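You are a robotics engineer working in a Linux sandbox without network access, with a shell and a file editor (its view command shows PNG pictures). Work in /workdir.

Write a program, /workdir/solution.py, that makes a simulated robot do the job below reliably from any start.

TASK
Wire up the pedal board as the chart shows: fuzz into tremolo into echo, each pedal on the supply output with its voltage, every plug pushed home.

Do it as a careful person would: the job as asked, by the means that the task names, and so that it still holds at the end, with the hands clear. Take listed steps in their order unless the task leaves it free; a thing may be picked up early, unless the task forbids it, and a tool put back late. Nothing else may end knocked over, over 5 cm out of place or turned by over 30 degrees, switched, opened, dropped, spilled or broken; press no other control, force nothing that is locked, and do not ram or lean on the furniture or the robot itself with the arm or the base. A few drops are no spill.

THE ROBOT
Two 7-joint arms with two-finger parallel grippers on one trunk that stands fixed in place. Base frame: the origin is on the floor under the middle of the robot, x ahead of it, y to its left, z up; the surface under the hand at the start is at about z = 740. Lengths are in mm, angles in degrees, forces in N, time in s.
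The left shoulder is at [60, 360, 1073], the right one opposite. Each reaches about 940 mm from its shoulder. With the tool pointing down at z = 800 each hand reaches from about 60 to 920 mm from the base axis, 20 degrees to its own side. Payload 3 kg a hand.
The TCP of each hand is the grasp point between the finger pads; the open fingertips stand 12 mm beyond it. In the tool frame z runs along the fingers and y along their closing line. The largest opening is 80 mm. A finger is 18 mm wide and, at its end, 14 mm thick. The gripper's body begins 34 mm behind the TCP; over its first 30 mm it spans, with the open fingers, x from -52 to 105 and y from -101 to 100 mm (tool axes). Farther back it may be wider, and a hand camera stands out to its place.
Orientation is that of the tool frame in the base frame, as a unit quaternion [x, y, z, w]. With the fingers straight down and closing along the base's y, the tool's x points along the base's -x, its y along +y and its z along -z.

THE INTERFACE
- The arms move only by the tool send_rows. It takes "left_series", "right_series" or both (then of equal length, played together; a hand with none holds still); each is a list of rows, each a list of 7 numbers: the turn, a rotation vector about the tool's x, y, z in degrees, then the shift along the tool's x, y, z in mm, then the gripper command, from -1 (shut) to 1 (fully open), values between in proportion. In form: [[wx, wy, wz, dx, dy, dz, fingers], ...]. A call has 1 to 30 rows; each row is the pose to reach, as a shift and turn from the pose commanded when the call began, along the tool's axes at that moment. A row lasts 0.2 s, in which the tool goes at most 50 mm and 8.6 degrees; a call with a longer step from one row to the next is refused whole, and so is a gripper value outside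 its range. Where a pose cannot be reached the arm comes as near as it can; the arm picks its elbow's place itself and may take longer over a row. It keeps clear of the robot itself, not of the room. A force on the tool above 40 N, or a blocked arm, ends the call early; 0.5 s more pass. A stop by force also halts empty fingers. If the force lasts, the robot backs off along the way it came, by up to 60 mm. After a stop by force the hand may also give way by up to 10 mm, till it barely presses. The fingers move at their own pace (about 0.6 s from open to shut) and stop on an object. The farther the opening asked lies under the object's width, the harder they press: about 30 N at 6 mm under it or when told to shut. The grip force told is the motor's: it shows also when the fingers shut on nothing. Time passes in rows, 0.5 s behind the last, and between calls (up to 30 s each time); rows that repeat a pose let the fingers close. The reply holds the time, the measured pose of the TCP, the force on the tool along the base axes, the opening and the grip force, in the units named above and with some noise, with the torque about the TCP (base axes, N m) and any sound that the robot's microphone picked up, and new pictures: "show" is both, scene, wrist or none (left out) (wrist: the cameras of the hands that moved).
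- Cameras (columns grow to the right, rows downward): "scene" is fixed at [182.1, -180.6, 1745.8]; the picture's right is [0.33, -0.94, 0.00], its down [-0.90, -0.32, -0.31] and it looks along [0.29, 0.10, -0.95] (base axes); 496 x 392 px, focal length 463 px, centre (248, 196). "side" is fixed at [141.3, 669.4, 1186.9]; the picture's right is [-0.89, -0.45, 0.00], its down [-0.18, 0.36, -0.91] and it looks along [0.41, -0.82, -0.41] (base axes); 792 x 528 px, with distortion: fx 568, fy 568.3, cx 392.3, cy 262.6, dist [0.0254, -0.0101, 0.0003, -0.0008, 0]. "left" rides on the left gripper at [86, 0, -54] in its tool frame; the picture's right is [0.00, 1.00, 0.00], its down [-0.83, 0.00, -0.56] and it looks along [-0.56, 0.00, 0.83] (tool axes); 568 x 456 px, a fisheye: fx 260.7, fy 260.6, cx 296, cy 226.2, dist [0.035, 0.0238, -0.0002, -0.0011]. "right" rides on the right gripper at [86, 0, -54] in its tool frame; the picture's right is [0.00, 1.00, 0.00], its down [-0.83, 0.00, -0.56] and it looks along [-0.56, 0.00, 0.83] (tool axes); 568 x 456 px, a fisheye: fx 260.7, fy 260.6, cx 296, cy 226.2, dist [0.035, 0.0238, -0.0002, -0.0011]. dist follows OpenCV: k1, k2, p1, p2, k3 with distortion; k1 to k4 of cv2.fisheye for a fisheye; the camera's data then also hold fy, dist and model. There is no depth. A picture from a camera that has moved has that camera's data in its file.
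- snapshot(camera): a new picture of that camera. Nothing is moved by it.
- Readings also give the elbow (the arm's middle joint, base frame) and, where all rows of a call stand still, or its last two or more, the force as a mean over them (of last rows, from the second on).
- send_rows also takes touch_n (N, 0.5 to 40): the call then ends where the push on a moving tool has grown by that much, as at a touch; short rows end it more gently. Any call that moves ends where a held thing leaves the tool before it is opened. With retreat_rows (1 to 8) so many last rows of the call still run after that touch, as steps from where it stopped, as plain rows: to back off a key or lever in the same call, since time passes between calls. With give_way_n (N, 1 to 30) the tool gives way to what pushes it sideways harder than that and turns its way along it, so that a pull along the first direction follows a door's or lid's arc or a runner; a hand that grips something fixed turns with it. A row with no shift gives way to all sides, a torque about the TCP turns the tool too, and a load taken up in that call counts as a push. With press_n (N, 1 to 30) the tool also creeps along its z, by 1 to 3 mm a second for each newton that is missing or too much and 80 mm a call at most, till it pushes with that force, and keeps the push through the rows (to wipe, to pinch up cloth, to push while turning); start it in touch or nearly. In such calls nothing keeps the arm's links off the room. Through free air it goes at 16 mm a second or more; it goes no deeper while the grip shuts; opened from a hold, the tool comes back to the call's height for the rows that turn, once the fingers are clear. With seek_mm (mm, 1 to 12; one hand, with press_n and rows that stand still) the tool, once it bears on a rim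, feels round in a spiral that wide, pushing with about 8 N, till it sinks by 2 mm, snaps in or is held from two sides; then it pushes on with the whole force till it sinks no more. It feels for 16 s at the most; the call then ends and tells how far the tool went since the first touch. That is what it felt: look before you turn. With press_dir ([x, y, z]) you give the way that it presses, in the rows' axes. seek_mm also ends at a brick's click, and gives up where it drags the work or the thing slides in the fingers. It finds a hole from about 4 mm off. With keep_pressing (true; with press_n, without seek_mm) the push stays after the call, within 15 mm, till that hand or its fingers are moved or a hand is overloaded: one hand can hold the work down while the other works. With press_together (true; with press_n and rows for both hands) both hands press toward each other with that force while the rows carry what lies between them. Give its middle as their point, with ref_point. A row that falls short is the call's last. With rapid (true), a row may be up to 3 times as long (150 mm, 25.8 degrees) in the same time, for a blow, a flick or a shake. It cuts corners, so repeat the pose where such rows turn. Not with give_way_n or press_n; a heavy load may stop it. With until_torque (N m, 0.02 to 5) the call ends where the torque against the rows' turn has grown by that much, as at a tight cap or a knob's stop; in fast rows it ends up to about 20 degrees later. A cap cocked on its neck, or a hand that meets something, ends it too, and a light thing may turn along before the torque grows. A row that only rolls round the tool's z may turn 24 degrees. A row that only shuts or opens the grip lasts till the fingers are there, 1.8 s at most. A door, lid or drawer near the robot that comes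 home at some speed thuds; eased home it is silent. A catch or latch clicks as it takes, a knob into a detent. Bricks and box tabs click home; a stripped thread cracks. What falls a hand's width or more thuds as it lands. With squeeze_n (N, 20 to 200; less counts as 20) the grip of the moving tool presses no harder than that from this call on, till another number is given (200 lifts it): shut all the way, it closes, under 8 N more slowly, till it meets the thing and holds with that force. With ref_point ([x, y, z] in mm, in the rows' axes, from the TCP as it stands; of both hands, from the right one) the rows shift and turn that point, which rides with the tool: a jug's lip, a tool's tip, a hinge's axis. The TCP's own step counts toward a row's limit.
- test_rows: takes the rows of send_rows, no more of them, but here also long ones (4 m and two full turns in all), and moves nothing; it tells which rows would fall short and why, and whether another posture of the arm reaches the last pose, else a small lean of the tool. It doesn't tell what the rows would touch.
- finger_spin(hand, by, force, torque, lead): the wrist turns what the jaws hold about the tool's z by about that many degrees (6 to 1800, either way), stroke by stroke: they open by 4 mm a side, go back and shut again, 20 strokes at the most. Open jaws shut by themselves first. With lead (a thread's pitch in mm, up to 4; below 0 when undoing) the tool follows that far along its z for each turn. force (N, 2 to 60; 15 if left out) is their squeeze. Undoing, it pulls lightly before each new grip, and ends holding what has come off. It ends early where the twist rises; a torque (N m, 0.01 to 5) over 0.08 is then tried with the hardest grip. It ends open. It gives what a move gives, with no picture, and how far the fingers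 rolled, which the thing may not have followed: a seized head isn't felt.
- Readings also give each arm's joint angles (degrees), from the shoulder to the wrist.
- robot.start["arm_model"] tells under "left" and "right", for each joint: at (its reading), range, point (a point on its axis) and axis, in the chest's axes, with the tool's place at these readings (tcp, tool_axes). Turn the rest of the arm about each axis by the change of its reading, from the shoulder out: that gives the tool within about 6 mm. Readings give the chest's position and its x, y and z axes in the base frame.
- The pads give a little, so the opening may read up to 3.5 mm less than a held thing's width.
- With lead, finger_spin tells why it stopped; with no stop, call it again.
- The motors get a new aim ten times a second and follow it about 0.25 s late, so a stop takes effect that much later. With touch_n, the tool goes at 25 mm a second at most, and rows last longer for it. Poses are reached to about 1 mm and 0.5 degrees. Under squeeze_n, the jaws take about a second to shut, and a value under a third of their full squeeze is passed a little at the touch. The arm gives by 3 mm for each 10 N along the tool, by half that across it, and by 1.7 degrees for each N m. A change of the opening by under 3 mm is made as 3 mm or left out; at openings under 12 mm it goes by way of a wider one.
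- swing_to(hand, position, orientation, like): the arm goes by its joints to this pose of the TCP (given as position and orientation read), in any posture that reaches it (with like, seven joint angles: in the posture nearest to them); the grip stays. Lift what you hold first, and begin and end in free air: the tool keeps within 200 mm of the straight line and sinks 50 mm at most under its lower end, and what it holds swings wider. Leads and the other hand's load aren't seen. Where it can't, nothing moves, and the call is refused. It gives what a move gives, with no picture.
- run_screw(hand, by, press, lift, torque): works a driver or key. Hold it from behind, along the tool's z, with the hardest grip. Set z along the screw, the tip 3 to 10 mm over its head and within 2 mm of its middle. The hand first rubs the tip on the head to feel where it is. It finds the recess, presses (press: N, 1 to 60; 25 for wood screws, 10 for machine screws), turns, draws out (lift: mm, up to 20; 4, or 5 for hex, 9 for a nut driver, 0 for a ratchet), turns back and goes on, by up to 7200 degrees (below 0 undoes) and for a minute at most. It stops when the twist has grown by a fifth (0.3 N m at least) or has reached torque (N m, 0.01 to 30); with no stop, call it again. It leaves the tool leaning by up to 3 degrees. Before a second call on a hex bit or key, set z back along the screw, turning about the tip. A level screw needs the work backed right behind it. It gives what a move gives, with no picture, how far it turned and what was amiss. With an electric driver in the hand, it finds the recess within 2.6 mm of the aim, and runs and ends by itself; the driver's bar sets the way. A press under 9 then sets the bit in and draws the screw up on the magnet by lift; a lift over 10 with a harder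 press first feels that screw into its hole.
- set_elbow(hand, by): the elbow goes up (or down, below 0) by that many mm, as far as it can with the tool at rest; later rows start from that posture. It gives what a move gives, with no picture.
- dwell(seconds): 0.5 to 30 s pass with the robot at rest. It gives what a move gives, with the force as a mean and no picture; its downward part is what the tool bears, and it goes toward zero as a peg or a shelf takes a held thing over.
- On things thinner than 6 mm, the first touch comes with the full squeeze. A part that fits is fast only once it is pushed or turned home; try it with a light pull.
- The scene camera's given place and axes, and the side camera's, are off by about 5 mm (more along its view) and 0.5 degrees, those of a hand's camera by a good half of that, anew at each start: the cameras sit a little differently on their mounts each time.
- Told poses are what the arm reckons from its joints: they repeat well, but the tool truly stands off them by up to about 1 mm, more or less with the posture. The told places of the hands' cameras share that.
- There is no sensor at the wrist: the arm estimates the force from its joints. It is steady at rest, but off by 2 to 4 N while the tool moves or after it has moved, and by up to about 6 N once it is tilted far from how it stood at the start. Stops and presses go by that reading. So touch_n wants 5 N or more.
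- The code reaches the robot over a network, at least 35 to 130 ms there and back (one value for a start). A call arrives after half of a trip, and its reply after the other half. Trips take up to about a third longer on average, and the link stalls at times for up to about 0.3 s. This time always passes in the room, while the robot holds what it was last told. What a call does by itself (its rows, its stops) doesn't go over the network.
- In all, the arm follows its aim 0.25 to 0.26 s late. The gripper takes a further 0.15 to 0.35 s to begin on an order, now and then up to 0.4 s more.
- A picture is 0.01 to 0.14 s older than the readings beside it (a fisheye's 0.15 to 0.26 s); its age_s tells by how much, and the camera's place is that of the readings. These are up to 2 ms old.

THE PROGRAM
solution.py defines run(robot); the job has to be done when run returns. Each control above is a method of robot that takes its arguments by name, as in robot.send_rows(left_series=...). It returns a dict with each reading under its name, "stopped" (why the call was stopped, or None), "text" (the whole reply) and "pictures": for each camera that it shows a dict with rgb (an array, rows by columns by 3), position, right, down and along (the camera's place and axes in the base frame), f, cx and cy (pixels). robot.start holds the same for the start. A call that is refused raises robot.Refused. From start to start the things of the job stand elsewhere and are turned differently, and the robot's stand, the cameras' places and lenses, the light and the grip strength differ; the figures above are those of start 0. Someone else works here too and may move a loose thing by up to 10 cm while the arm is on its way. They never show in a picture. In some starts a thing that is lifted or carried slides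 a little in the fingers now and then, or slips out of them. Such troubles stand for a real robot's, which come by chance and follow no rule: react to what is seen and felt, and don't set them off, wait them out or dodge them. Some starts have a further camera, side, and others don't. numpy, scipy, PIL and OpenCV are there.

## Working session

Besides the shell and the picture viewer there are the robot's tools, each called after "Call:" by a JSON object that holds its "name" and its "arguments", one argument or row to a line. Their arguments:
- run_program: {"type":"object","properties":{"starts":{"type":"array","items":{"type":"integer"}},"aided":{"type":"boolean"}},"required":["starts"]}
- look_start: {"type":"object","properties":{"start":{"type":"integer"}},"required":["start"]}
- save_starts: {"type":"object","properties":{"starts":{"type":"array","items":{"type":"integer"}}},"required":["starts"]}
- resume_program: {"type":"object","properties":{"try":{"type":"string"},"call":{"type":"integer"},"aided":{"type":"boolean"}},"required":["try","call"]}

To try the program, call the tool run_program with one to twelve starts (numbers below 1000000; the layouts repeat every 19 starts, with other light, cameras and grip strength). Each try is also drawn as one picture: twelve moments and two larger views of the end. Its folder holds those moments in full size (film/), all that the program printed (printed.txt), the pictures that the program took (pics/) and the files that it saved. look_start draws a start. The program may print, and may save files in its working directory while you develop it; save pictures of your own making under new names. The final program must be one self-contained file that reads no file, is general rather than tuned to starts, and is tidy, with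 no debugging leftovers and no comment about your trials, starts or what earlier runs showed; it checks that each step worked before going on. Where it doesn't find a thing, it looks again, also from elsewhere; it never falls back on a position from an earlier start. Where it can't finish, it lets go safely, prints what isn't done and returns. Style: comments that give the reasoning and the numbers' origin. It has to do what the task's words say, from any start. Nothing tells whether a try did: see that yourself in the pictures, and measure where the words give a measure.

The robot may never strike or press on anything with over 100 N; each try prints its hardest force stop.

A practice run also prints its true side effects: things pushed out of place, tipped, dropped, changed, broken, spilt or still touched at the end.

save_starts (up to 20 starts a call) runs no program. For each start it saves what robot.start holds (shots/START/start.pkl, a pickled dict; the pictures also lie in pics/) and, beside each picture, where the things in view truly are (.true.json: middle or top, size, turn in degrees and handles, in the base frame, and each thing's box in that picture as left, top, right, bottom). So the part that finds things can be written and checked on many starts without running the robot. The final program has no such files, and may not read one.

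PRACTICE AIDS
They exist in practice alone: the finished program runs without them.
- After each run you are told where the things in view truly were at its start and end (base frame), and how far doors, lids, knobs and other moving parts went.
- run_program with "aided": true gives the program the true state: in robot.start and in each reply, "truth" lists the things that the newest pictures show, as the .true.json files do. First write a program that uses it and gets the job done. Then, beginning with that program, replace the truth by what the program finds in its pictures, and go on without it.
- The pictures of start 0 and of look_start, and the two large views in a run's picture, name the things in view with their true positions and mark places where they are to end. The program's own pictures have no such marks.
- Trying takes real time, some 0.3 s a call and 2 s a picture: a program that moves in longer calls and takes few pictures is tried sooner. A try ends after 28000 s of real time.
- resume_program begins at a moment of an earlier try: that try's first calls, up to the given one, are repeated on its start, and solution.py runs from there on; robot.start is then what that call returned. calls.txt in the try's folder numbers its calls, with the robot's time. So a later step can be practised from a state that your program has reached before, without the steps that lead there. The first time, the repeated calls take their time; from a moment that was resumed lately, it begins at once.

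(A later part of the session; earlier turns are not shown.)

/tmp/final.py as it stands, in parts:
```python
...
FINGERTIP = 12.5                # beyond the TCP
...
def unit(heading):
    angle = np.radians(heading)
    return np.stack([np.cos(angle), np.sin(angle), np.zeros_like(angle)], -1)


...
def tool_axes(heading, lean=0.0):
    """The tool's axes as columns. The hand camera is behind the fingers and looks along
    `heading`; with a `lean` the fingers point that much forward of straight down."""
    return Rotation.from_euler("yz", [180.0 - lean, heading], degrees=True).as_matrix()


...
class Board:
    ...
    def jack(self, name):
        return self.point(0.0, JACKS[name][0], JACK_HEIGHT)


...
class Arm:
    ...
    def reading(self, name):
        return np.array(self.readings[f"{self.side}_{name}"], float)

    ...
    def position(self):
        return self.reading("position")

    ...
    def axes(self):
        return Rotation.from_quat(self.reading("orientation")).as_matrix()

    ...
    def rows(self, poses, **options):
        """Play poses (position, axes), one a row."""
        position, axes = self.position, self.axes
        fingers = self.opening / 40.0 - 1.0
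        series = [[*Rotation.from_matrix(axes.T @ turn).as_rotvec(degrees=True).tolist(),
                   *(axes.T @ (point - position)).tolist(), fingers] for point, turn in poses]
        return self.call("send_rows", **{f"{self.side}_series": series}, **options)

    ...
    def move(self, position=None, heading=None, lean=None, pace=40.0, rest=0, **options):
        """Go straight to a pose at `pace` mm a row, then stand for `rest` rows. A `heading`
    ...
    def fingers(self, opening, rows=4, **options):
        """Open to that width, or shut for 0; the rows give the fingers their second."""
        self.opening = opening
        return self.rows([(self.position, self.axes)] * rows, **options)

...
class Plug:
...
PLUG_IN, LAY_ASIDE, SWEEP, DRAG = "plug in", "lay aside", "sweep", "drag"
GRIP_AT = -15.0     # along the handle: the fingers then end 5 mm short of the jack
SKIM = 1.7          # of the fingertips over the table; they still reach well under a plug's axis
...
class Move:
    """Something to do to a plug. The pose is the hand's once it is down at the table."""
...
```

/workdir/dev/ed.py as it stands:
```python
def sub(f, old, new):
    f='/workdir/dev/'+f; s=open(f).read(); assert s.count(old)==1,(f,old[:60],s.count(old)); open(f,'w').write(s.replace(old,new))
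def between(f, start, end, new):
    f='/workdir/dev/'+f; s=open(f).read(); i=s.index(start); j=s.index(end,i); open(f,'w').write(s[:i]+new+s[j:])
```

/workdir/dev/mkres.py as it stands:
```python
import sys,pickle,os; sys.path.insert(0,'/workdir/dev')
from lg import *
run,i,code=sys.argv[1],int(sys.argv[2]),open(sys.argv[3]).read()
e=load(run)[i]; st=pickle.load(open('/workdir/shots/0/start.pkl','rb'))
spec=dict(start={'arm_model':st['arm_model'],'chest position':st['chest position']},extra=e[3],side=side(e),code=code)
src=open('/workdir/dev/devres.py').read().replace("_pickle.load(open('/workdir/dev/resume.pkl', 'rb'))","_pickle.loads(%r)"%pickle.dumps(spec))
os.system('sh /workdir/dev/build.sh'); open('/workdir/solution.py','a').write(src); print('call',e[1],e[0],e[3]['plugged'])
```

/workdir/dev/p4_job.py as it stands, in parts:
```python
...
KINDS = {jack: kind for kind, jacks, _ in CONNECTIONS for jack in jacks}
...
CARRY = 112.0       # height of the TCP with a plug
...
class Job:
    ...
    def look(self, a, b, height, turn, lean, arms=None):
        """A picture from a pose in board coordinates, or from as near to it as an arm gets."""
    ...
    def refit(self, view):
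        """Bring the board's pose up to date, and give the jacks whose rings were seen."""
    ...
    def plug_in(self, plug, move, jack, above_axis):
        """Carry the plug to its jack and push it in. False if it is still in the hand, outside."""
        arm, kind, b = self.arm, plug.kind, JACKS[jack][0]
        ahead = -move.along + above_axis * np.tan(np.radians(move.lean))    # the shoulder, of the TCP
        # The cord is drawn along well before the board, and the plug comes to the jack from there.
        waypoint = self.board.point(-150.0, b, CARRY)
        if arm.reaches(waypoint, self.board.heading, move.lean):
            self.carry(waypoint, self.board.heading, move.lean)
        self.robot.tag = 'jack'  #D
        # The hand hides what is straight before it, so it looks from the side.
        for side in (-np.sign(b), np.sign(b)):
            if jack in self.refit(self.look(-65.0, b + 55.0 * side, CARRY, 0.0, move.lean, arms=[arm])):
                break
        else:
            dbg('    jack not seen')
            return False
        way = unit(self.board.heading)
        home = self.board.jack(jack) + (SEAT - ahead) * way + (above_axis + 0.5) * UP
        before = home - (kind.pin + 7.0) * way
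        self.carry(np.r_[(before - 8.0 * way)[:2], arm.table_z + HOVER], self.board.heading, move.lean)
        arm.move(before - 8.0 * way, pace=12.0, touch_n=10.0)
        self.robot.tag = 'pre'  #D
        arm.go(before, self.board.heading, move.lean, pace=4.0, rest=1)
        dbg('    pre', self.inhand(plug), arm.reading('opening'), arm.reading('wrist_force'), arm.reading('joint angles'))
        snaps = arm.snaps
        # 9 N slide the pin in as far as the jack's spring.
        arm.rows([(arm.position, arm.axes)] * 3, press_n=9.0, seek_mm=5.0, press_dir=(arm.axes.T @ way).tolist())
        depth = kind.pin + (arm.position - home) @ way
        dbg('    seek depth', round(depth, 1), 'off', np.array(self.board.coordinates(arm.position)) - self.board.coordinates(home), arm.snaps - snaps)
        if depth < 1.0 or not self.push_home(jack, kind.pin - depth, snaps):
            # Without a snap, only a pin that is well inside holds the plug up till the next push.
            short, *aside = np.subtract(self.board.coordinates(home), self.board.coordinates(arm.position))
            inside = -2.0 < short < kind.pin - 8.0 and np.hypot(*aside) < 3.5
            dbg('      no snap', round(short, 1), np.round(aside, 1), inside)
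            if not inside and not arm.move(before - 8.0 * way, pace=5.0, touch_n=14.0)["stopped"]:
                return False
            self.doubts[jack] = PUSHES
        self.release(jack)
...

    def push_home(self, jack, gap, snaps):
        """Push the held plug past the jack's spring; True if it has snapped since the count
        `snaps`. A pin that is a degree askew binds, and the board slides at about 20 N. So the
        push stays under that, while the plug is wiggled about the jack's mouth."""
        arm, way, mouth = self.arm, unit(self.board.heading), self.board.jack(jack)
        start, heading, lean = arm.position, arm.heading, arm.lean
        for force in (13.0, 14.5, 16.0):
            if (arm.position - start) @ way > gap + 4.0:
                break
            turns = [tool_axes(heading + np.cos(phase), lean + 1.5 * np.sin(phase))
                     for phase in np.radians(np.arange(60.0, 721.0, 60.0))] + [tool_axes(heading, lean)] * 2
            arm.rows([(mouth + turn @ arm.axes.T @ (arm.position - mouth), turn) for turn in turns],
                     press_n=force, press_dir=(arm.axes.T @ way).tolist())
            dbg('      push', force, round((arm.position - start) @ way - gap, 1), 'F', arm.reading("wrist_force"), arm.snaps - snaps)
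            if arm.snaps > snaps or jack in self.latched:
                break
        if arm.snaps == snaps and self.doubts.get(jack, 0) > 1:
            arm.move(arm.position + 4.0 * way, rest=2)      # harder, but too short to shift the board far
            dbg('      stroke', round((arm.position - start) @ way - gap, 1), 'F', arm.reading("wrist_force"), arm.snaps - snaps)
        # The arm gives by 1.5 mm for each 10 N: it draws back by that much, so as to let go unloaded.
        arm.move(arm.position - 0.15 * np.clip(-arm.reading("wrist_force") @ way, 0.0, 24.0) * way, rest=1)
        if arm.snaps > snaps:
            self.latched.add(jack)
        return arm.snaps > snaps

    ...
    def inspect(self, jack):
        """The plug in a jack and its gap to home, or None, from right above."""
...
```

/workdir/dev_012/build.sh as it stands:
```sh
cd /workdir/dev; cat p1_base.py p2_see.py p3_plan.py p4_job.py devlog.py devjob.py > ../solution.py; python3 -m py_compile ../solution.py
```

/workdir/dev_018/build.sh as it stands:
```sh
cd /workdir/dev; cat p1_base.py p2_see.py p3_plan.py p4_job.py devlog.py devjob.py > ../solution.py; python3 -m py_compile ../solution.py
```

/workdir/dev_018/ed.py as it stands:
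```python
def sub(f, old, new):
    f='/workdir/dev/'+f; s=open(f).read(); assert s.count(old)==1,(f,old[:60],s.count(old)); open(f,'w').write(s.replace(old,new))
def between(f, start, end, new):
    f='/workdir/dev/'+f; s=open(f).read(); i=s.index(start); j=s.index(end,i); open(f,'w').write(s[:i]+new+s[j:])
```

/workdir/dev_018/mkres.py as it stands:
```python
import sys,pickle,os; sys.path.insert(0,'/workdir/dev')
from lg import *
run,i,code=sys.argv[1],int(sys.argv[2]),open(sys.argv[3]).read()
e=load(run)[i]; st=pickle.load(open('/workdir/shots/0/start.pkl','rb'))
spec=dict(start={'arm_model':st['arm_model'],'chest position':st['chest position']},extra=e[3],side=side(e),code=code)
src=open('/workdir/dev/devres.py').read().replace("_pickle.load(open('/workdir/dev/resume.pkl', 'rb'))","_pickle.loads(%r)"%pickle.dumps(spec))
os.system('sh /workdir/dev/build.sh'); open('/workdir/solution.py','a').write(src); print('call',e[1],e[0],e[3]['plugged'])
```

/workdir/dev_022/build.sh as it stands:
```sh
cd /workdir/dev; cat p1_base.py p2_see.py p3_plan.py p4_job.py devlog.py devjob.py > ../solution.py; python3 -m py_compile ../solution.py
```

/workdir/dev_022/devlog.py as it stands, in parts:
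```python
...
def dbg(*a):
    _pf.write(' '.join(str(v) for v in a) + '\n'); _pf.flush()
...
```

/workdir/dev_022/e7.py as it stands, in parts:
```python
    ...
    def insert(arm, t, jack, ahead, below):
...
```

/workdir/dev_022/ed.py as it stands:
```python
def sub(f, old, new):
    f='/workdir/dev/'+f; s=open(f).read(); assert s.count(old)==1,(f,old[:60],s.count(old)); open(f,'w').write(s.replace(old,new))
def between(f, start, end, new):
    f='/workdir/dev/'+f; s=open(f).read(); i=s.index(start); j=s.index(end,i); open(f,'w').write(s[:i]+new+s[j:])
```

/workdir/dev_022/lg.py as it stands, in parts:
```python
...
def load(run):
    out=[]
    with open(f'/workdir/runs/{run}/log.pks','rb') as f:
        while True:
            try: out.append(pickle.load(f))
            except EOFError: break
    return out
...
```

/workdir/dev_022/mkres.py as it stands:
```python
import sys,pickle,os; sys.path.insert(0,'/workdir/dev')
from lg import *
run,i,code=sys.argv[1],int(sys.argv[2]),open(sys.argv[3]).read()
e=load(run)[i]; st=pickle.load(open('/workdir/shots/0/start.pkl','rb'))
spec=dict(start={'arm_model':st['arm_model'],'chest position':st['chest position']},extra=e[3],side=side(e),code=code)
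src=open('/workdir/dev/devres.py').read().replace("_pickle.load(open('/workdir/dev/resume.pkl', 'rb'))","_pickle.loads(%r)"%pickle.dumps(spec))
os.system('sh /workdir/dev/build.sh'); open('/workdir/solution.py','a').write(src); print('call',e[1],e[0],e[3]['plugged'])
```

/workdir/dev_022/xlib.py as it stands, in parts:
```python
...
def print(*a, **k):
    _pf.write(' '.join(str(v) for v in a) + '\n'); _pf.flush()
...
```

```bash
cd /workdir/dev && ls /workdir/runs | tail -14; python3 - <<'E'
import re,glob,numpy as np
R=[]
for f in sorted(sum((glob.glob(f'/workdir/runs/{r}*/out.txt') for r in ('019','020','021','022','023')),[])):
    t=open(f).read()
    for blk in t.split('  MOVE')[1:]:
        blk=blk.split('SURVEY')[0].split('INSPECT')[0]
        m=re.search(r'seek depth (\S+) off \[(.*?)\]',blk)
        if not m: continue
        off=list(map(float,m[2].split())); kind='patch' if 'patch' in blk.split('\n')[0] else 'power'
        P=re.findall(r'push (\S+) (\S+) F',blk)
        g=re.search(r'grasp short (\S+) width (\S+)',blk)
        R.append((kind,float(m[1]),off[1],off[2],len(P),'no snap' not in blk,[float(p[1]) for p in P],f.split('/')[-2],g[1],g[2],re.search(r'lean (\S+)',blk)[1]))
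for k in ('patch','power'):
    G=[r for r in R if r[0]==k and r[5]]; B=[r for r in R if r[0]==k and not r[5]]
    print(k,len(G),len(B))
    for n,c in zip(('depth','dy','dz'),np.array([r[1:4] for r in G]).T): print('  ',n,np.percentile(c,[0,2,10,50,90,98,100]).round(1))
    print('  last end',np.percentile([r[6][-1] for r in G if r[6]],[0,2,10,50,90,98,100]).round(1))
    pre=[v for r in G for v in r[6][:-1]]; print('  unsnapped ends before a snap',np.sort(pre).round(1))
    for r in B: print('   BAD',r[1:5],r[6:])
    for r in G:
        if abs(r[3]+.25)>1.1: print('   tilted but good',r[1:5],r[6:])
E
```

```text
022_start91
022_start93
023_start100
023_start101
023_start103
023_start106
023_start107
023_start110
023_start111
023_start112
023_start113
023_start96
023_start98
023_start99
patch 156 8
   depth [12.5 13.6 17.  19.1 20.8 21.2 21.5]
   dy [-1.7 -1.6 -0.8  0.   0.6  0.9  1.3]
   dz [-2.5 -1.2 -0.7 -0.2  0.3  0.4  2.5]
  last end [-3.1 -2.3 -1.   1.   2.7  3.6  8.2]
  unsnapped ends before a snap [-12.7 -12.1 -11.9 -11.6 -11.5 -11.4 -11.  -11.  -10.9 -10.8 -10.8 -10.7
 -10.6 -10.6 -10.5 -10.5 -10.5 -10.4 -10.4 -10.2 -10.1 -10.1 -10.1 -10.1
 -10.1 -10.1 -10.  -10.   -9.9  -9.9  -9.9  -9.8  -9.8  -9.8  -9.8  -9.8
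  -9.7  -9.7  -9.7  -9.7  -9.6  -9.6  -9.5  -9.4  -9.4  -9.3  -9.3  -9.3
  -9.2  -9.2  -9.2  -9.1  -9.1  -9.1  -9.   -9.   -9.   -8.9  -8.9  -8.9
  -8.8  -8.8  -8.8  -8.8  -8.7  -8.7  -8.7  -8.7  -8.5  -8.4  -8.4  -8.4
  -8.4  -8.3  -8.2  -8.1  -8.1  -8.1  -8.1  -8.   -8.   -8.   -8.   -8.
  -7.9  -7.9  -7.9  -7.9  -7.8  -7.8  -7.7  -7.7  -7.6  -7.6  -7.6  -7.6
  -7.6  -7.6  -7.5  -7.5  -7.5  -7.5  -7.5  -7.5  -7.4  -7.3  -7.3  -7.2
  -7.2  -7.2  -7.1  -7.1  -7.1  -7.1  -7.1  -7.   -6.9  -6.8  -6.7  -6.7
  -6.7  -6.4  -6.4  -6.4  -6.3  -6.3  -6.2  -6.2  -6.   -6.   -6.   -5.9
  -5.7  -5.6  -5.6  -5.4  -5.4  -5.4  -5.3  -5.1  -5.1  -5.1  -4.8  -4.6
  -4.5  -4.4  -4.3  -4.3  -4.2  -4.1  -4.1  -4.   -3.9  -3.9  -3.8  -3.8
  -3.8  -3.7  -3.7  -3.7  -3.5  -3.5  -3.4  -3.4  -3.3  -3.3  -3.3  -3.2
  -3.2  -3.2  -3.1  -2.7  -2.7  -2.7  -2.7  -2.6  -2.4  -2.4  -2.4  -2.3
  -2.3  -2.3  -2.3  -2.3  -2.1  -2.   -1.8  -1.8  -1.8  -1.7  -1.7  -1.6
  -1.5  -1.4  -1.4  -1.4  -1.2  -1.   -0.7  -0.5  -0.5  -0.4  -0.    0.
   0.1   0.4   0.8   1.5]
   BAD (10.7, -0.5, -1.3, 3) ([-16.4, -11.0, -8.8], '019_start56', '0.1', '11.6', '0.0')
   BAD (10.3, 0.2, -2.6, 3) ([-16.7, -11.4, -8.8], '021_start71', '0.2', '11.5', '0.0')
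   BAD (9.1, 0.4, -2.2, 3) ([-17.9, -12.4, -9.0], '022_start77', '0.4', '11.8', '0.0')
   BAD (19.5, -1.0, 0.0, 3) ([-7.9, -6.4, -0.7], '022_start78', '0.5', '11.5', '0.0')
   BAD (10.1, -0.1, -2.4, 3) ([-17.3, -11.1, -8.8], '022_start89', '-0.2', '11.8', '0.0')
   BAD (14.5, -1.2, -1.4, 3) ([-9.7, -8.5, -3.0], '023_start107', '0.2', '11.5', '0.0')
   BAD (12.4, -0.6, -1.9, 3) ([-12.6, -7.3, 1.0], '023_start110', '-0.2', '11.7', '0.0')
   BAD (12.3, -1.2, -2.6, 3) ([-13.6, -8.6, -7.5], '023_start96', '0.5', '11.7', '0.0')
   tilted but good (13.3, -0.3, 2.5, 3) ([-7.6, 0.4, 4.1], '022_start76', '0.3', '11.7', '0.0')
   tilted but good (18.9, -1.4, -1.4, 3) ([-8.8, -4.5, 2.0], '023_start96', '-0.5', '11.7', '0.0')
   tilted but good (13.1, -0.6, -2.5, 3) ([-9.7, -7.5, 2.7], '023_start98', '-0.2', '11.7', '0.0')
power 243 23
   depth [ 1.2  2.9  3.9  6.3  9.7 10.8 12. ]
   dy [-2.3 -2.  -1.2 -0.2  0.6  0.9  1.3]
   dz [-1.9 -1.4 -1.  -0.3  1.   2.2  3.7]
  last end [-4.1 -2.6 -1.7  0.   1.4  2.8  6.6]
  unsnapped ends before a snap [-6.3 -5.5 -5.1 -4.6 -4.4 -4.3 -3.9 -3.6 -3.5 -3.2 -2.7  0.5]
   BAD (6.7, 0.3, 3.8, 3) ([-2.8, -1.9, 1.3], '019_start52', '-0.0', '8.5', '0.0')
   BAD (0.5, -1.7, 6.4, 0) ([], '021_start63', '2.5', '8.6', '0.0')
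   BAD (6.6, -0.3, 2.7, 3) ([-2.6, -2.0, -1.5], '021_start69', '-0.4', '8.5', '10.0')
   BAD (3.6, 0.2, -1.1, 3) ([-5.4, -4.9, -4.7], '021_start71', '-0.4', '8.4', '0.0')
   BAD (3.9, -0.4, -0.2, 3) ([-5.1, -4.9, -3.9], '021_start71', '-0.0', '8.4', '0.0')
   BAD (11.8, -4.6, 6.0, 1) ([10.4], '022_start76', '2.6', '8.6', '0.0')
   BAD (9.4, 1.0, 3.9, 1) ([6.7], '022_start76', '-0.1', '8.6', '0.0')
   BAD (9.1, 0.4, 2.3, 3) ([-0.2, -0.2, 0.1], '022_start77', '-0.2', '9.0', '0.0')
   BAD (4.3, 0.7, 4.5, 3) ([-5.2, -2.6, 3.1], '022_start77', '1.5', '8.6', '0.0')
   BAD (6.2, -1.1, 1.0, 3) ([-3.4, -3.3, -2.9], '022_start86', '2.1', '8.5', '0.0')
   BAD (4.7, 0.4, 2.9, 3) ([-4.7, -4.2, -0.9], '022_start89', '0.4', '8.5', '0.0')
   BAD (3.4, 0.5, 1.6, 3) ([-5.9, -5.6, -5.2], '022_start90', '1.6', '8.4', '0.0')
   BAD (6.4, 0.4, 3.8, 3) ([-2.7, -2.9, -3.0], '023_start100', '-0.2', '8.4', '0.0')
   BAD (7.1, -2.6, -0.5, 1) ([6.7], '023_start100', '3.4', '8.4', '0.0')
   BAD (2.9, -1.4, -5.2, 3) ([-6.1, -5.9, -5.8], '023_start100', '1.3', '8.6', '0.0')
   BAD (4.5, -1.3, 3.7, 3) ([-3.2, 1.2, 9.9], '023_start101', '2.6', '8.6', '0.0')
   BAD (4.3, -1.1, 2.9, 3) ([-4.6, -3.8, -2.9], '023_start101', '-0.2', '8.8', '0.0')
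   BAD (4.9, -1.0, 0.9, 3) ([-2.3, 2.9, 12.4], '023_start101', '-0.7', '8.8', '0.0')
   BAD (4.5, -1.3, 2.6, 3) ([-4.0, -1.6, 3.1], '023_start101', '0.3', '8.8', '0.0')
   BAD (3.9, 1.0, 2.9, 3) ([-4.8, -3.0, 1.1], '023_start101', '-0.1', '8.8', '0.0')
   BAD (5.4, 0.8, 2.5, 3) ([-3.9, -3.8, -3.2], '023_start110', '0.2', '8.4', '0.0')
   BAD (5.4, 0.9, 6.0, 3) ([-4.7, -4.8, -4.6], '023_start112', '0.8', '8.5', '10.0')
   BAD (6.3, 0.8, 10.8, 3) ([-2.9, -2.9, -2.8], '023_start96', '0.3', '9.0', '0.0')
   tilted but good (5.1, 0.5, 1.1, 1) ([0.1], '019_start42', '-0.1', '8.5', '0.0')
   tilted but good (8.4, -0.4, 0.9, 0) ([], '019_start42', '0.1', '8.5', '0.0')
   tilted but good (7.8, 0.3, 1.0, 0) ([], '019_start46', '0.2', '8.5', '0.0')
   tilted but good (4.7, -0.5, 3.7, 3) ([-4.6, -4.3, 0.1], '019_start52', '-0.2', '8.5', '0.0')
   tilted but good (4.1, 0.9, 1.0, 1) ([-1.0], '019_start52', '-0.3', '8.5', '0.0')
   tilted but good (9.2, -1.1, 1.5, 0) ([], '019_start52', '-0.6', '8.7', '0.0')
   tilted but good (8.8, 0.7, -1.5, 0) ([], '019_start53', '0.1', '8.4', '0.0')
   tilted but good (8.5, -1.1, 1.6, 0) ([], '021_start60', '-0.2', '8.5', '0.0')
   tilted but good (4.1, 0.9, 1.1, 1) ([-1.0], '021_start63', '0.1', '8.6', '0.0')
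   tilted but good (7.4, 0.1, 2.6, 2) ([0.5, 2.4], '021_start69', '-0.5', '8.5', '0.0')
   tilted but good (8.7, -0.8, 2.5, 1) ([1.3], '021_start69', '-0.7', '8.5', '0.0')
   tilted but good (5.2, 0.0, 1.2, 3) ([-3.9, -3.5, 0.8], '021_start70', '0.4', '8.4', '0.0')
   tilted but good (7.3, 0.3, 1.3, 1) ([1.7], '021_start70', '-0.1', '8.4', '0.0')
   tilted but good (6.3, -0.2, -1.9, 1) ([1.4], '021_start70', '1.1', '8.4', '0.0')
   tilted but good (6.3, 0.3, 1.2, 0) ([], '021_start71', '0.6', '8.0', '10.0')
   tilted but good (4.6, -0.4, -1.4, 1) ([-0.4], '021_start71', '-0.3', '8.4', '0.0')
   tilted but good (9.1, -0.1, 1.0, 0) ([], '021_start72', '-0.1', '8.3', '10.0')
   tilted but good (5.8, 0.9, 1.6, 1) ([0.6], '021_start73', '0.4', '8.6', '0.0')
   tilted but good (12.0, 0.9, 1.1, 0) ([], '021_start73', '-0.3', '8.6', '0.0')
   tilted but good (5.9, -0.4, 1.6, 1) ([0.8], '022_start76', '-0.2', '8.6', '0.0')
   tilted but good (3.2, 0.0, 1.0, 1) ([-1.6], '022_start77', '0.3', '8.6', '0.0')
   tilted but good (9.8, -1.4, -1.8, 0) ([], '022_start78', '0.3', '8.5', '0.0')
   tilted but good (3.1, 0.7, 2.2, 1) ([-2.3], '022_start80', '-0.0', '8.2', '10.0')
   tilted but good (4.9, 0.6, -1.5, 1) ([0.1], '022_start93', '-0.2', '8.4', '0.0')
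   tilted but good (5.2, 0.7, -1.4, 1) ([0.9], '023_start100', '0.3', '8.4', '0.0')
   tilted but good (6.6, -0.7, 2.2, 1) ([1.7], '023_start101', '-0.3', '8.6', '0.0')
   tilted but good (5.1, -1.8, 1.4, 1) ([0.1], '023_start101', '0.3', '8.6', '0.0')
   tilted but good (3.6, -1.2, 1.1, 1) ([-0.4], '023_start103', '-0.4', '8.6', '10.0')
   tilted but good (7.2, -0.7, 1.0, 1) ([2.5], '023_start103', '0.2', '8.5', '0.0')
   tilted but good (10.7, -0.9, 1.2, 1) ([1.5], '023_start103', '0.4', '8.5', '0.0')
   tilted but good (5.4, -0.6, 1.8, 1) ([0.6], '023_start106', '-0.7', '8.4', '0.0')
   tilted but good (2.8, -0.4, 1.5, 2) ([-6.3, -2.4], '023_start107', '0.2', '8.5', '10.0')
   tilted but good (5.0, 0.0, -1.4, 1) ([-0.1], '023_start111', '0.3', '8.5', '0.0')
   tilted but good (4.6, 0.4, 1.5, 1) ([-0.8], '023_start111', '0.2', '8.5', '0.0')
   tilted but good (1.2, -1.2, 2.8, 1) ([-3.7], '023_start113', '-0.6', '8.4', '0.0')
   tilted but good (8.7, -1.7, -1.6, 1) ([3.6], '023_start96', '1.7', '8.4', '0.0')
   tilted but good (5.6, -1.4, -1.4, 1) ([1.3], '023_start96', '0.5', '8.4', '0.0')
   tilted but good (5.9, -2.0, 0.9, 3) ([-3.2, -2.7, 1.2], '023_start96', '-0.2', '8.7', '0.0')
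   tilted but good (6.1, -0.1, 3.4, 1) ([1.3], '023_start98', '-0.1', '8.4', '0.0')
   tilted but good (4.9, 0.1, 1.9, 1) ([-0.1], '023_start99', '-0.1', '8.5', '0.0')
   tilted but good (2.7, -0.2, 1.0, 1) ([-2.1], '023_start99', '-0.3', '8.5', '10.0')
```

```bash
cd /workdir/dev && cat devres.py; grep -n -E "MOVE|seek|no snap|push |SURVEY" /workdir/runs/023_start101/out.txt | cut -c1-170 | head -90
```

```text
# ---- resume harness ----
import os as _os
def run(robot):
    spec = _pickle.load(open('/workdir/dev/resume.pkl', 'rb'))
    robot = Logged(robot); robot.start = {**spec['start'], **robot.start}
    job = Job(robot)
    for arm in job.arms:
        o, h, m = spec['extra'][arm.side]; arm.mount = m; arm.table_z = o[2]
    job.arm = next(a for a in job.arms if a.side == spec['side'])
    o, h, m = spec['extra'][spec['side']]; job.board = Board(o, h); job.plugged = set(spec['extra']['plugged'])
    exec(spec['code'], globals(), {'job': job})
7:SURVEY 86 pic 27 board [550.6   4.1] -2.1 a (-191,136,126) (-221,110,127) | o (-89,4,103) -? | o (-109,-348,-167) (-100,-387,-167) | o (-132,-487,-141) (-157,-455,-141)
10:  MOVE 104 left lay aside patch (-70,172,59) -> tremolo IN cost 4.0 along -15.0 slant -30 lean 0.0 open 31 
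15:SURVEY 170 pic 37 board [550.1   2.7] -2.2 a (-190,138,125) (-222,113,128) | o (-156,-454,-141) (-132,-486,-141) | o (-90,4,103) -? | o (-108,-346,-167) (-99,-386,-166
17:  MOVE 186 left plug in patch (-123,202,68) -> tremolo IN cost 0.5 along -15.0 slant 0 lean 0.0 open 19 
21:    seek depth 19.5 off [-10.5   0.1  -0.4] 0
22:      push 13.0 -6.4 F [-9.8 -2.   1.1] 0
24:      push 14.5 1.3 F [-17.5   0.3   0.2] 1
27:SURVEY 256 pic 43 board [550.5   2.6] -2.2 a (-234,-50,152) (-245,-67,166) | o (-157,-454,-142) (-132,-486,-141) | o (-88,-58,141) (-47,9,119) | o (-109,-347,-166) (-9
29:  MOVE 271 right plug in patch (-155,167,86) -> fuzz OUT cost 0.0 along -15.0 slant 0 lean 0.0 open 19 
33:    seek depth 20.8 off [-9.2 -0.7 -0.5] 0
34:      push 13.0 -7.6 F [-15.6  -3.    4.3] 0
35:      push 14.5 0.8 F [-10.8  -3.    4.5] 0
37:      push 16.0 2.8 F [-16.4  -2.6   6.3] 1
40:SURVEY 361 pic 54 board [550.7   3.9] -2.2 a (-238,-56,159) (-227,-40,148) | o (-157,-455,-142) (-132,-486,-141) | o (-83,-59,135)0.66 (-45,8,122) | o (-109,-348,-167)
43:  MOVE 372 left lay aside power (-44,5,121) -> tremolo 18 V cost 5.3 along -15.0 slant -135 lean 20.0 open 38 
49:SURVEY 440 pic 64 board [550.6   2.7] -2.2 a (-238,-55,160) (-227,-39,148) | o (-157,-454,-142) (-133,-486,-141) | o (-84,-59,135)0.52 (-150,0,-177) | o (-109,-347,-16
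52:  MOVE 453 left lay aside power (-81,-63,136) -> tremolo 18 V cost 4.8 along -9.0 slant -180 lean 20.0 open 16 
62:SURVEY 514 pic 74 board [548.8   4. ] -2.7 a (-236,-59,161) (-225,-42,147) | o (-151,-457,-141) (-126,-488,-141) | o (-79,-65,137)? (-148,-1,-177) | o (-104,-349,-166)
65:  MOVE 532 left plug in power (-145,0,-178) -> tremolo 18 V cost 0.0 along -15.0 slant 0 lean 0.0 open 16 
69:    seek depth 8.7 off [-0.8 -0.2 -0.8] 1
70:      push 13.0 0.2 F [-14.8   0.9   1.4] 1
74:SURVEY 624 pic 85 board [549.1   3.5] -2.6 a (-237,-58,162) (-225,-41,147) | o (-152,-456,-141) (-127,-487,-141) | o (-79,-65,137)? | o (-106,-348,-166) (-95,-387,-166
80:  MOVE 644 left lay aside patch (-225,-43,148) -> tremolo OUT cost 5.9 along 29.0 slant 0 lean 0.0 open 12 
87:SURVEY 717 pic 95 board [549.4   3.3] -2.5 a (-200,16,133) (-195,29,132) | o (-153,-456,-141) (-128,-487,-141) | o (-80,-64,137)? | o (-106,-348,-166) (-97,-387,-165) 
93:  MOVE 743 left lay aside patch (-194,28,133) -> tremolo OUT cost 10.6 along -15.0 slant 0 lean 0.0 open 32 
99:SURVEY 817 pic 105 board [549.5   3.7] -2.5 a (-184,80,127) (-195,65,121) | o (-152,-456,-141) (-129,-488,-141) | o (-95,-91,170)0.58 | o (-106,-349,-165) (-96,-387,-1
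101:  MOVE 828 left lay aside power (-90,-92,170) -> supply 18 V cost 5.8 along -34.0 slant -180 lean 10.0 open 16 
106:SURVEY 870 pic 115 board [549.2   3.5] -2.6 a (-183,80,127) (-195,68,123) | o (-152,-456,-141) (-127,-487,-141) | o (-96,-92,174)0.58 | o (-105,-348,-166) (-96,-387,-
108:  MOVE 880 left lay aside power (-90,-93,175) -> supply 18 V cost 6.6 along -22.0 slant -180 lean 0.0 open 16 
113:SURVEY 924 pic 125 board [549.7   3.5] -2.5 a (-185,78,129) (-200,71,125) | o (-153,-456,-141) (-128,-488,-141) | o (-90,-93,175)?0.45 | o (-106,-348,-166) (-97,-387,
118:  MOVE 936 left lay aside patch (-180,72,131) -> tremolo OUT cost 12.6 along -15.0 slant 0 lean 0.0 open 41 
123:SURVEY 1016 pic 135 board [549.5   3.4] -2.5 a (-150,110,121) (-164,108,116) | o (-153,-456,-141) (-128,-487,-141) | o (-106,-93,177)0.54 | o (-106,-348,-165) (-97,-3
125:  MOVE 1028 left lay aside power (-104,-93,175) -> supply 18 V cost 4.8 along 4.75 slant -180 lean 0.0 open 16 
130:SURVEY 1068 pic 140 board [549.2   3.5] -2.5 a (-179,100,116) (-160,105,108) | o (-152,-456,-141) (-128,-488,-141) | o (-156,-100,179) | o (-106,-348,-166) (-96,-387,
132:  MOVE 1080 right plug in power (-156,-100,-176) -> supply 18 V cost 3.7 along -15.0 slant 0 lean 0.0 open 16 
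137:    seek depth 4.5 off [-5.  -1.3  3.7] 0
138:      push 13.0 -3.2 F [-12.7  -3.5   5.4] 0
139:      push 14.5 1.2 F [-14.6  -0.9   6.7] 0
140:      push 16.0 9.9 F [-14.    3.6   3.4] 0
141:      no snap -9.8 [-1.1 -3.3] False
151:SURVEY 1214 pic 153 board [560.1   7.8] -5.1 a (-194,87,118) (-174,93,108) | o (-142,-468,-138) (-116,-497,-138) | o (-170,-111,1)0.53 | o (-100,-358,-164) (-89,-396,
153:  MOVE 1224 left plug in power (-173,-110,9) -> supply 18 V cost 0.0 along -15.0 slant 0 lean 0.0 open 16 
157:    seek depth 4.3 off [-5.2 -1.1  2.9] 0
158:      push 13.0 -4.6 F [-15.6   1.5   4.2] 0
159:      push 14.5 -3.8 F [-15.5   0.9   2.1] 0
160:      push 16.0 -2.9 F [-15.2   3.6   3.5] 0
161:      no snap 2.9 [ 1.2 -2.7] False
165:SURVEY 1321 pic 159 board [560.    7.1] -5.3 a (-194,87,118) (-174,91,108) | o (-141,-467,-138) (-114,-497,-138) | o (-161,-138,20) | o (-99,-357,-163) (-88,-396,-162
168:  MOVE 1332 right plug in power (-160,-136,21) -> supply 18 V cost 0.8 along -15.0 slant 0 lean 0.0 open 16 
172:    seek depth 4.9 off [-4.6 -1.   0.9] 0
173:      push 13.0 -2.3 F [-13.5   0.3   4.3] 0
174:      push 14.5 2.9 F [-13.7   0.8   5.8] 0
175:      push 16.0 12.4 F [-13.2   5.1   2.2] 0
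176:      no snap -12.4 [-1.8  0. ] False
180:SURVEY 1432 pic 165 board [571.7  11.1] -8.1 a (-209,73,122) (-190,79,111) | o (-129,-479,-135) (-101,-508,-135) | o (-170,-150,10) | o (-93,-367,-160) (-79,-405,-160
182:  MOVE 1438 right plug in power (-169,-150,8) -> supply 18 V cost 1.6 along -15.0 slant 0 lean 0.0 open 16 
186:    seek depth 4.5 off [-5.  -1.3  2.6] 0
187:      push 13.0 -4.0 F [-14.3  -0.6   7.8] 0
188:      push 14.5 -1.6 F [-14.   -1.3   6.1] 0
189:      push 16.0 3.1 F [-16.   -0.4   8.2] 0
190:      no snap -3.0 [ 0.1 -2.7] False
194:SURVEY 1556 pic 176 board [576.6  12. ] -9.3 a (-215,66,123) (-196,72,113) | o (-123,-483,-134) (-94,-511,-133) | o (-165,-164,3) | o (-89,-371,-159) (-75,-408,-160) 
196:  MOVE 1566 left plug in power (-168,-165,9) -> supply 18 V cost 2.4 along -15.0 slant 0 lean 0.0 open 16 
200:    seek depth 3.9 off [-5.6  1.   2.9] 0
201:      push 13.0 -4.8 F [-14.    1.4   0.4] 0
202:      push 14.5 -3.0 F [-15.3   1.    3.1] 0
203:      push 16.0 1.1 F [-15.2   3.4   1.3] 0
204:      no snap -1.1 [-1.8 -1.5] True
211:SURVEY 1674 pic 190 board [580.1  12.1] -10.4 a (-218,61,123) (-200,67,113) | o (-117,-487,-133) (-88,-514,-133) | o (-23,138,-26) | o (-86,-373,-158) (-70,-410,-159)
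213:  MOVE 1684 left lay aside power (-25,139,-28) -> supply 18 V cost 4.1 along -22.0 slant 0 lean 20.0 open 16 
219:SURVEY 1750 pic 200 board [579.9  12.3] -10.5 a (-219,61,124) (-200,67,114) | o (-117,-488,-133) (-87,-514,-134) | o (-79,80,1) | o (-85,-375,-157) (-70,-412,-157) ex
221:  MOVE 1759 left plug in power (-82,80,1) -> supply 18 V cost 0.0 along -15.0 slant 0 lean 0.0 open 16 
225:    seek depth 6.6 off [-2.9 -0.7  2.2] 0
227:      push 13.0 1.7 F [-14.2   1.4   0.8] 1
230:SURVEY 1844 pic 211 board [580.7  12.4] -10.6 a (-220,59,124) (-201,65,114) | o (-117,-487,-133) (-87,-514,-133) | o (-85,-374,-157) (-70,-411,-157) extra []
236:  MOVE 1857 left lay aside patch (-200,61,115) -> tremolo OUT cost 11.8 along -15.0 slant -180 lean 0.0 open 41 
242:SURVEY 1905 pic 216 board [580.9  12.3] -10.6 a (-199,98,117) (-179,105,105) | o (-116,-488,-133) (-87,-515,-133) | o (-85,-374,-157) (-70,-411,-157) extra []
247:  MOVE 1916 right lay aside patch (-180,101,105) -> tremolo OUT cost 6.8 along 29.0 slant 0 lean 0.0 open 12 
252:SURVEY 1954 pic 221 board [581.6  13.1] -10.5 a (-202,97,129) (-167,134,115) | o (-118,-488,-133) (-89,-516,-132) | o (-86,-375,-157) (-72,-412,-157) extra []
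254:  MOVE 1962 right plug in patch (-167,129,113) -> tremolo OUT cost 0.2 along -15.0 slant 0 lean 0.0 open 19 
258:    seek depth 19.6 off [-10.4  -1.5  -0.2] 0
259:      push 13.0 -7.5 F [-10.4  -0.6   3.9] 0
261:      push 14.5 2.3 F [-9.1  0.9  5.4] 1
264:SURVEY 2028 pic 227 board [582.6  12.7] -10.3 a (-196,90,111) | o (-121,-487,-134) (-92,-515,-133) | o (-89,-374,-158) (-73,-411,-157) extra []
266:  MOVE 2037 right plug in patch (-196,85,111) -> echo IN cost 0.7 along -15.0 slant 0 lean 0.0 open 19 
270:    seek depth 19.7 off [-10.3  -1.3  -0.3] 0
271:      push 13.0 -4.3 F [-10.1  -0.5   3.3] 0
273:      push 14.5 1.8 F [-16.2  -1.4   4.2] 1
275:SURVEY 2096 pic 233 board [583.   12.7] -10.2 o (-121,-486,-133) (-93,-514,-132) | o (-90,-374,-159) (-75,-411,-158) extra []
277:  MOVE 2107 right plug in power (-89,-376,-159) -> fuzz 9 V cost 0.0 along -15.0 slant 0 lean 0.0 open 16 
```

```bash
cd /workdir/dev && cp -r /workdir/dev /workdir/dev_023 && cat > _e.py <<'E'
from ed import *
between('p4_job.py','''        # The hand hides what is straight before it, so it looks from the side.''','''        way = unit(self.board.heading)
        home =''','''        # The hand hides what is straight before it, so it looks from the side. If a cord hides
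        # the jack's own ring, two others tell as well where it is.
        seen = set()
        for side in (-np.sign(b), np.sign(b)):
            seen |= self.refit(self.look(-65.0, b + 55.0 * side, CARRY, 0.0, move.lean, arms=[arm]))
            if jack in seen:
                break
        if jack not in seen and len(seen) < 2:
            dbg('    jack not seen')
            return False
''')
sub('p4_job.py','''        if depth < 1.0 or not self.push_home(jack, kind.pin - depth, snaps):''','''        # If the hand had to rise or sink to find the hole, the plug has tipped in the fingers.
        risen = arm.position[2] - home[2]
        tip = np.degrees(np.arctan2(risen, kind.pin - depth - GRIP_AT)) if abs(risen) > 1.3 else 0.0
        if depth < 1.0 or not self.push_home(jack, kind.pin - depth, snaps, np.clip(tip, -7.0, 14.0)):''')
between('p4_job.py','''    def push_home(self''','''        if arm.snaps == snaps and self.doubts''','''    def push_home(self, jack, gap, snaps, tip=0.0):
        """Push the held plug past the jack's spring; True if it has snapped since the count
        `snaps`. A pin that is a degree askew binds, and the board slides at 13 to 20 N. So the
        push stays light, while the plug is levelled by `tip` and wiggled about the jack's mouth."""
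        arm, way, mouth = self.arm, unit(self.board.heading), self.board.jack(jack)
        start, heading, lean = arm.position, arm.heading, arm.lean + tip
        for force in (13.0, 14.5, 16.0):
            if (arm.position - start) @ way > gap + 1.5:    # only a sliding board lets it go so far
                break
            turns = [tool_axes(heading, step) for step in np.linspace(arm.lean, lean, 5)[1:] if abs(arm.lean - lean) > 1]
            turns += [tool_axes(heading + np.cos(phase), lean + 1.5 * np.sin(phase))
                      for phase in np.radians(np.arange(60.0, 721.0, 60.0))] + [tool_axes(heading, lean)] * 2
            arm.rows([(mouth + turn @ arm.axes.T @ (arm.position - mouth), turn) for turn in turns],
                     press_n=force, press_dir=(arm.axes.T @ way).tolist())
            dbg('      push', force, round((arm.position - start) @ way - gap, 1), 'F', arm.reading("wrist_force"), arm.snaps - snaps, 'tip', round(tip, 1), self.inhand(None))
            if arm.snaps > snaps or jack in self.latched:
                break
''')
E
python3 _e.py && python3 - <<'E'
import sys,re; sys.path.insert(0,'/workdir/dev')
from lg import *
for run in ('023_start101','023_start100','023_start110','023_start112','023_start96','022_start77','022_start89'):
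    L=load(run); t=open(f'/workdir/runs/{run}/out.txt').read()
    for blk in t.split('SURVEY')[1:]:
        m=re.search(r'seek depth (\S+) off \[(.*?)\]',blk)
        if m and 'no snap' in blk.split('INSPECT')[0]:
            p=int(re.search(r'pic (\d+)',blk)[1]); js=[]
            for i in range(p,min(p+5,len(L))):
                if L[i][0]=='close': js.append((i,L[i][1]))
            print(run,js[:1],re.search(r'MOVE \d+ (\S+) plug in (\S+) \S+ -> (.*?) cost.*lean (\S+)',blk).groups(),m[1],m[2],re.search(r'short (\S+)',blk)[1],[(i,L[i][1]) for i in range(p,min(p+4,len(L))) if L[i][0]=='jack'])
E
```

```text
023_start101 [(140, 338)] ('right', 'power', 'supply 18 V', '0.0') 4.5 -5.  -1.3  3.7 2.6 [(141, 347)]
023_start101 [(153, 385)] ('left', 'power', 'supply 18 V', '0.0') 4.3 -5.2 -1.1  2.9 -0.2 [(154, 392)]
023_start101 [(159, 417)] ('right', 'power', 'supply 18 V', '0.0') 4.9 -4.6 -1.   0.9 -0.7 [(160, 424)]
023_start101 [(165, 446)] ('right', 'power', 'supply 18 V', '0.0') 4.5 -5.  -1.3  2.6 0.3 [(166, 453)]
023_start101 [(176, 482)] ('left', 'power', 'supply 18 V', '0.0') 3.9 -5.6  1.   2.9 -0.1 [(177, 489)]
023_start100 [(90, 264)] ('right', 'power', 'echo 12 V', '0.0') 6.4 -3.1  0.4  3.8 -0.2 [(91, 273)]
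023_start100 [(121, 336)] ('right', 'power', 'echo 12 V', '0.0') 7.1 -2.4 -2.6 -0.5 3.4 [(122, 345)]
023_start100 [(182, 479)] ('left', 'power', 'echo 12 V', '0.0') 2.9 -6.6 -1.4 -5.2 1.3 [(183, 488)]
023_start110 [(86, 260)] ('left', 'patch', 'echo IN', '0.0') 12.4 -17.6  -0.6  -1.9 -0.2 [(87, 267)]
023_start110 [(123, 373)] ('right', 'power', 'fuzz 9 V', '0.0') 5.4 -4.1  0.8  2.5 0.2 [(124, 382)]
023_start112 [(85, 256)] ('right', 'power', 'echo 12 V', '10.0') 5.4 -4.1  0.9  6.  0.8 [(86, 264)]
023_start96 [(38, 83)] ('right', 'patch', 'fuzz OUT', '0.0') 12.3 -17.7  -1.2  -2.6 0.5 [(39, 90)]
023_start96 [(112, 343)] ('right', 'power', 'supply 12 V', '0.0') 6.3 -3.2  0.8 10.8 0.3 [(113, 350)]
022_start77 [(61, 158)] ('right', 'patch', 'tremolo OUT', '0.0') 9.1 -20.9   0.4  -2.2 0.4 [(62, 165)]
022_start77 [(99, 291)] ('left', 'power', 'supply 12 V', '0.0') 9.1 -0.4  0.4  2.3 -0.2 [(100, 298)]
022_start77 [(138, 388)] ('right', 'power', 'supply 12 V', '0.0') 4.3 -5.2  0.7  4.5 1.5 [(139, 395)]
022_start89 [(55, 125)] ('right', 'power', 'supply 18 V', '0.0') 4.7 -4.8  0.4  2.9 0.4 [(56, 133)]
022_start89 [(64, 161)] ('right', 'patch', 'tremolo OUT', '0.0') 10.1 -19.9  -0.1  -2.4 -0.2 [(65, 168)]
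```

```bash
cd /workdir/dev && cat > mkins.sh <<'E'
# usage: mkins.sh RUN idx jack lean short
cat > /tmp/code.py <<F
jack='$3'; lean=$4; kind=KINDS[jack]; job.arm.opening=0.0
above=FINGERTIP*np.cos(np.radians(lean))+9*np.sin(np.radians(lean))+SKIM+($5)-kind.radius
job.carry_=job.carry; cnt=[0]
def carry(*a,job=job,cnt=cnt):
    cnt[0]+=1
    if cnt[0]>1: job.carry_(*a)
job.carry=carry
r=job.plug_in(Plug(kind,job.board.origin,0.0),Move(0,PLUG_IN,None,0,lean),jack,above)
dbg('result',r,job.doubts)
if r: job.inspect(jack)
F
python3 /workdir/dev/mkres.py $1 $2 /tmp/code.py
E
sh mkins.sh 023_start101 141 'supply 18 V' 0.0 2.6
```

```text
call 347 jack {'fuzz OUT', 'tremolo 18 V', 'tremolo IN'}
```

Call:
{"name": "resume_program", "arguments": {
  "try": "023_start101",
  "call": 347,
  "aided": true
}}

```text
start 101: the program ran to its end; ended at 1140 s after 10 calls; force stops 0; side effects: power lead a is still touched; picture: runs/024_start101/film.png
truly, at the start (base frame, mm): red patch lead middle [402.0, 67.0, 746.0]; red patch plug middle [451.0, 196.0, 746.0], turned 148.0 degrees; red patch plug middle [485.0, 176.0, 746.0], turned 148.0 degrees; red patch lead middle [437.0, 21.0, 747.0]; red patch plug middle [337.0, 116.0, 746.0], turned -145.0 degrees; red patch plug middle [368.0, 141.0, 746.0], turned -146.0 degrees; black power lead middle [509.0, -373.0, 743.0]; black power plug middle [411.0, -471.0, 745.0], turned -54.0 degrees; black power plug middle [388.0, -439.0, 745.0], turned -54.0 degrees; black power lead middle [569.0, -332.0, 744.0]; black power plug middle [449.0, -378.0, 745.0], turned -76.0 degrees; black power plug middle [441.0, -339.0, 745.0], turned -79.0 degrees; black power lead middle [506.0, -134.0, 742.0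]; black power plug middle [464.0, -3.0, 745.0], turned -168.0 degrees; black power plug middle [503.0, 5.0, 745.0], turned -168.0 degrees; pedal board middle [615.0, -5.0, 780.0], turned -92.0 degrees
truly, at the end (base frame, mm): red patch lead middle [451.0, -41.0, 760.0]; red patch plug middle [543.0, -128.0, 780.0], turned -95.0 degrees; red patch plug middle [546.0, -80.0, 780.0], turned -95.0 degrees; red patch lead middle [423.0, -23.0, 744.0]; red patch plug middle [376.0, 105.0, 747.0], turned 24.0 degrees; red patch plug middle [395.0, 107.0, 747.0], turned 12.0 degrees; black power lead middle [509.0, -373.0, 743.0]; black power plug middle [411.0, -471.0, 745.0], turned -54.0 degrees; black power plug middle [388.0, -439.0, 745.0], turned -54.0 degrees; black power lead middle [569.0, -332.0, 744.0]; black power plug middle [449.0, -378.0, 745.0], turned -76.0 degrees; black power plug middle [441.0, -339.0, 745.0], turned -79.0 degrees; black power lead middle [455.0, 14.0, 772.0]; black power plug middle [521.0, 136.0, 783.0], turned 126.0 degrees; black power plug middle [530.0, -158.0, 780.0], turned 86.0 degrees; pedal board middle [621.0, -5.0, 780.0], turned -94.0 degrees
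```

```bash
cut -c1-200 /workdir/runs/024_start101/out.txt
```

```text
    pre [-1.  -0.4  8.5] yaw 46 tilt 80 8.6 [-0.4 -1.2  2.6] [54.8 45.3 -8.7 94.9  9.4 40.3 44. ]
      call 5 send_rows t 1126.3  | stopped in row 3 (right hand): it sank and bears again, or is held from two sides; the commanded pose is now the measured one
    seek depth 2.6 off [-6.9 -1.1  0.7] 0
      push 13.0 -5.3 F [-13.1  -3.8   5.9] 0 tip 0.0 [-0.9 -0.2  8.3] yaw 43 tilt 80
      push 14.5 -1.3 F [-15.2  -0.5   6.6] 0 tip 0.0 [-1.7  0.2  8.4] yaw 42 tilt 81
      push 16.0 7.7 F [-14.3   1.8   4.8] 0 tip 0.0 [-0.7  0.   9.1] yaw 38 tilt 81
      no snap -7.7 [-1.2 -0.3] False
result False {}
```

```bash
cd /workdir/dev && cat > _e.py <<'E'
from ed import *
between('p4_job.py','''    def push_home(self''','''        if arm.snaps == snaps and self.doubts''','''    def push_home(self, jack, gap, snaps, tip=0.0):
        """Push the held plug past the jack's spring; True if it has snapped since the count
        `snaps`. A pin that is a degree askew binds, and the board slides at 13 to 20 N. So the
        push stays light, while the plug is levelled by `tip` and wiggled about the jack's mouth."""
        arm, way, mouth = self.arm, unit(self.board.heading), self.board.jack(jack)
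        start, heading, lean = arm.position, arm.heading, arm.lean
        for force, pitch in ((13.0, 0.0), (13.0, 5.0), (13.0, 10.0), (13.0, 14.0), (14.5, 10.0)):
            if (arm.position - start) @ way > gap + 1.5:    # only a sliding board lets it go so far
                break
            phases = np.radians(np.arange(60.0, 721.0, 60.0))
            leans = np.interp(phases, [0.0, 2 * np.pi], [arm.lean, lean + pitch]) + 1.5 * np.sin(phases)
            turns = [*map(tool_axes, heading + np.cos(phases), leans)] + [tool_axes(heading, lean + pitch)] * 2
            arm.rows([(mouth + turn @ arm.axes.T @ (arm.position - mouth), turn) for turn in turns],
                     press_n=force, press_dir=(arm.axes.T @ way).tolist())
            dbg('      push', force, round((arm.position - start) @ way - gap, 1), 'F', arm.reading("wrist_force"), arm.snaps - snaps, 'tip', round(pitch, 1), self.inhand(None))
            if arm.snaps > snaps or jack in self.latched:
                break
''')
E
python3 _e.py; sh mkins.sh 023_start101 141 'supply 18 V' 0.0 2.6
```

```text
call 347 jack {'tremolo IN', 'tremolo 18 V', 'fuzz OUT'}
```

Call:
{"name": "resume_program", "arguments": {
  "try": "023_start101",
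  "call": 347,
  "aided": true
}}

```text
start 101: the program ran to its end; ended at 1148 s after 13 calls; force stops 0; side effects: none; picture: runs/025_start101/film.png
truly, at the start (base frame, mm): red patch lead middle [402.0, 67.0, 746.0]; red patch plug middle [451.0, 196.0, 746.0], turned 148.0 degrees; red patch plug middle [485.0, 176.0, 746.0], turned 148.0 degrees; red patch lead middle [437.0, 21.0, 747.0]; red patch plug middle [337.0, 116.0, 746.0], turned -145.0 degrees; red patch plug middle [368.0, 141.0, 746.0], turned -146.0 degrees; black power lead middle [509.0, -373.0, 743.0]; black power plug middle [411.0, -471.0, 745.0], turned -54.0 degrees; black power plug middle [388.0, -439.0, 745.0], turned -54.0 degrees; black power lead middle [569.0, -332.0, 744.0]; black power plug middle [449.0, -378.0, 745.0], turned -76.0 degrees; black power plug middle [441.0, -339.0, 745.0], turned -79.0 degrees; black power lead middle [506.0, -134.0, 742.0]; black power plug middle [464.0, -3.0, 745.0], turned -168.0 degrees; black power plug middle [503.0, 5.0, 745.0], turned -168.0 degrees; pedal board middle [615.0, -5.0, 780.0], turned -92.0 degrees
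truly, at the end (base frame, mm): red patch lead middle [451.0, -41.0, 760.0]; red patch plug middle [542.0, -128.0, 780.0], turned -94.0 degrees; red patch plug middle [545.0, -80.0, 780.0], turned -94.0 degrees; red patch lead middle [424.0, -23.0, 744.0]; red patch plug middle [376.0, 105.0, 747.0], turned 24.0 degrees; red patch plug middle [395.0, 108.0, 747.0], turned 14.0 degrees; black power lead middle [509.0, -373.0, 743.0]; black power plug middle [411.0, -471.0, 745.0], turned -54.0 degrees; black power plug middle [388.0, -439.0, 745.0], turned -54.0 degrees; black power lead middle [569.0, -332.0, 744.0]; black power plug middle [449.0, -378.0, 745.0], turned -76.0 degrees; black power plug middle [441.0, -339.0, 745.0], turned -79.0 degrees; black power lead middle [464.0, 14.0, 769.0]; black power plug middle [550.0, 138.0, 781.0], turned 101.0 degrees; black power plug middle [530.0, -158.0, 780.0], turned 87.0 degrees; pedal board middle [619.0, -4.0, 780.0], turned -94.0 degrees
```

```bash
cut -c1-200 /workdir/runs/025_start101/out.txt; cd /workdir/dev; sh mkins.sh 023_start112 86 'echo 12 V' 10.0 0.8
```

```text
    pre [-1.   0.2  8.9] yaw 48 tilt 80 8.6 [ 0.3 -0.9  2.1] [54.7 45.5 -8.6 94.3  9.5 41.1 44. ]
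      call 5 send_rows t 1129.3  | stopped in row 3 (right hand): it sank and bears again, or is held from two sides; the commanded pose is now the measured one
    seek depth 3.6 off [-5.9 -0.6  2.2] 0
      push 13.0 -4.9 F [-12.3  -2.9   5.9] 0 tip 0.0 [-1.7 -0.5  8.9] yaw 49 tilt 77
      push 13.0 0.0 F [-12.4   0.3   4.8] 0 tip 5.0 [-1.8 -0.3  9. ] yaw 34 tilt 82
      call 8 send_rows t 1139.5 snap | 
      push 13.0 6.9 F [-13.2   1.7   2.3] 1 tip 10.0 [-1.1 -0.4  9.6] yaw 21 tilt 86
result True {}
    INSPECT supply 18 V 2.5 0.93 [7.2 0.2 1.5]
    INSPECT supply 18 V 4.5 0.87 [7.2 0.2 1.5]
call 264 jack {'echo IN', 'tremolo 18 V', 'supply 9 V', 'fuzz OUT', 'supply 18 V', 'fuzz 9 V', 'tremolo IN', 'tremolo OUT'}
```

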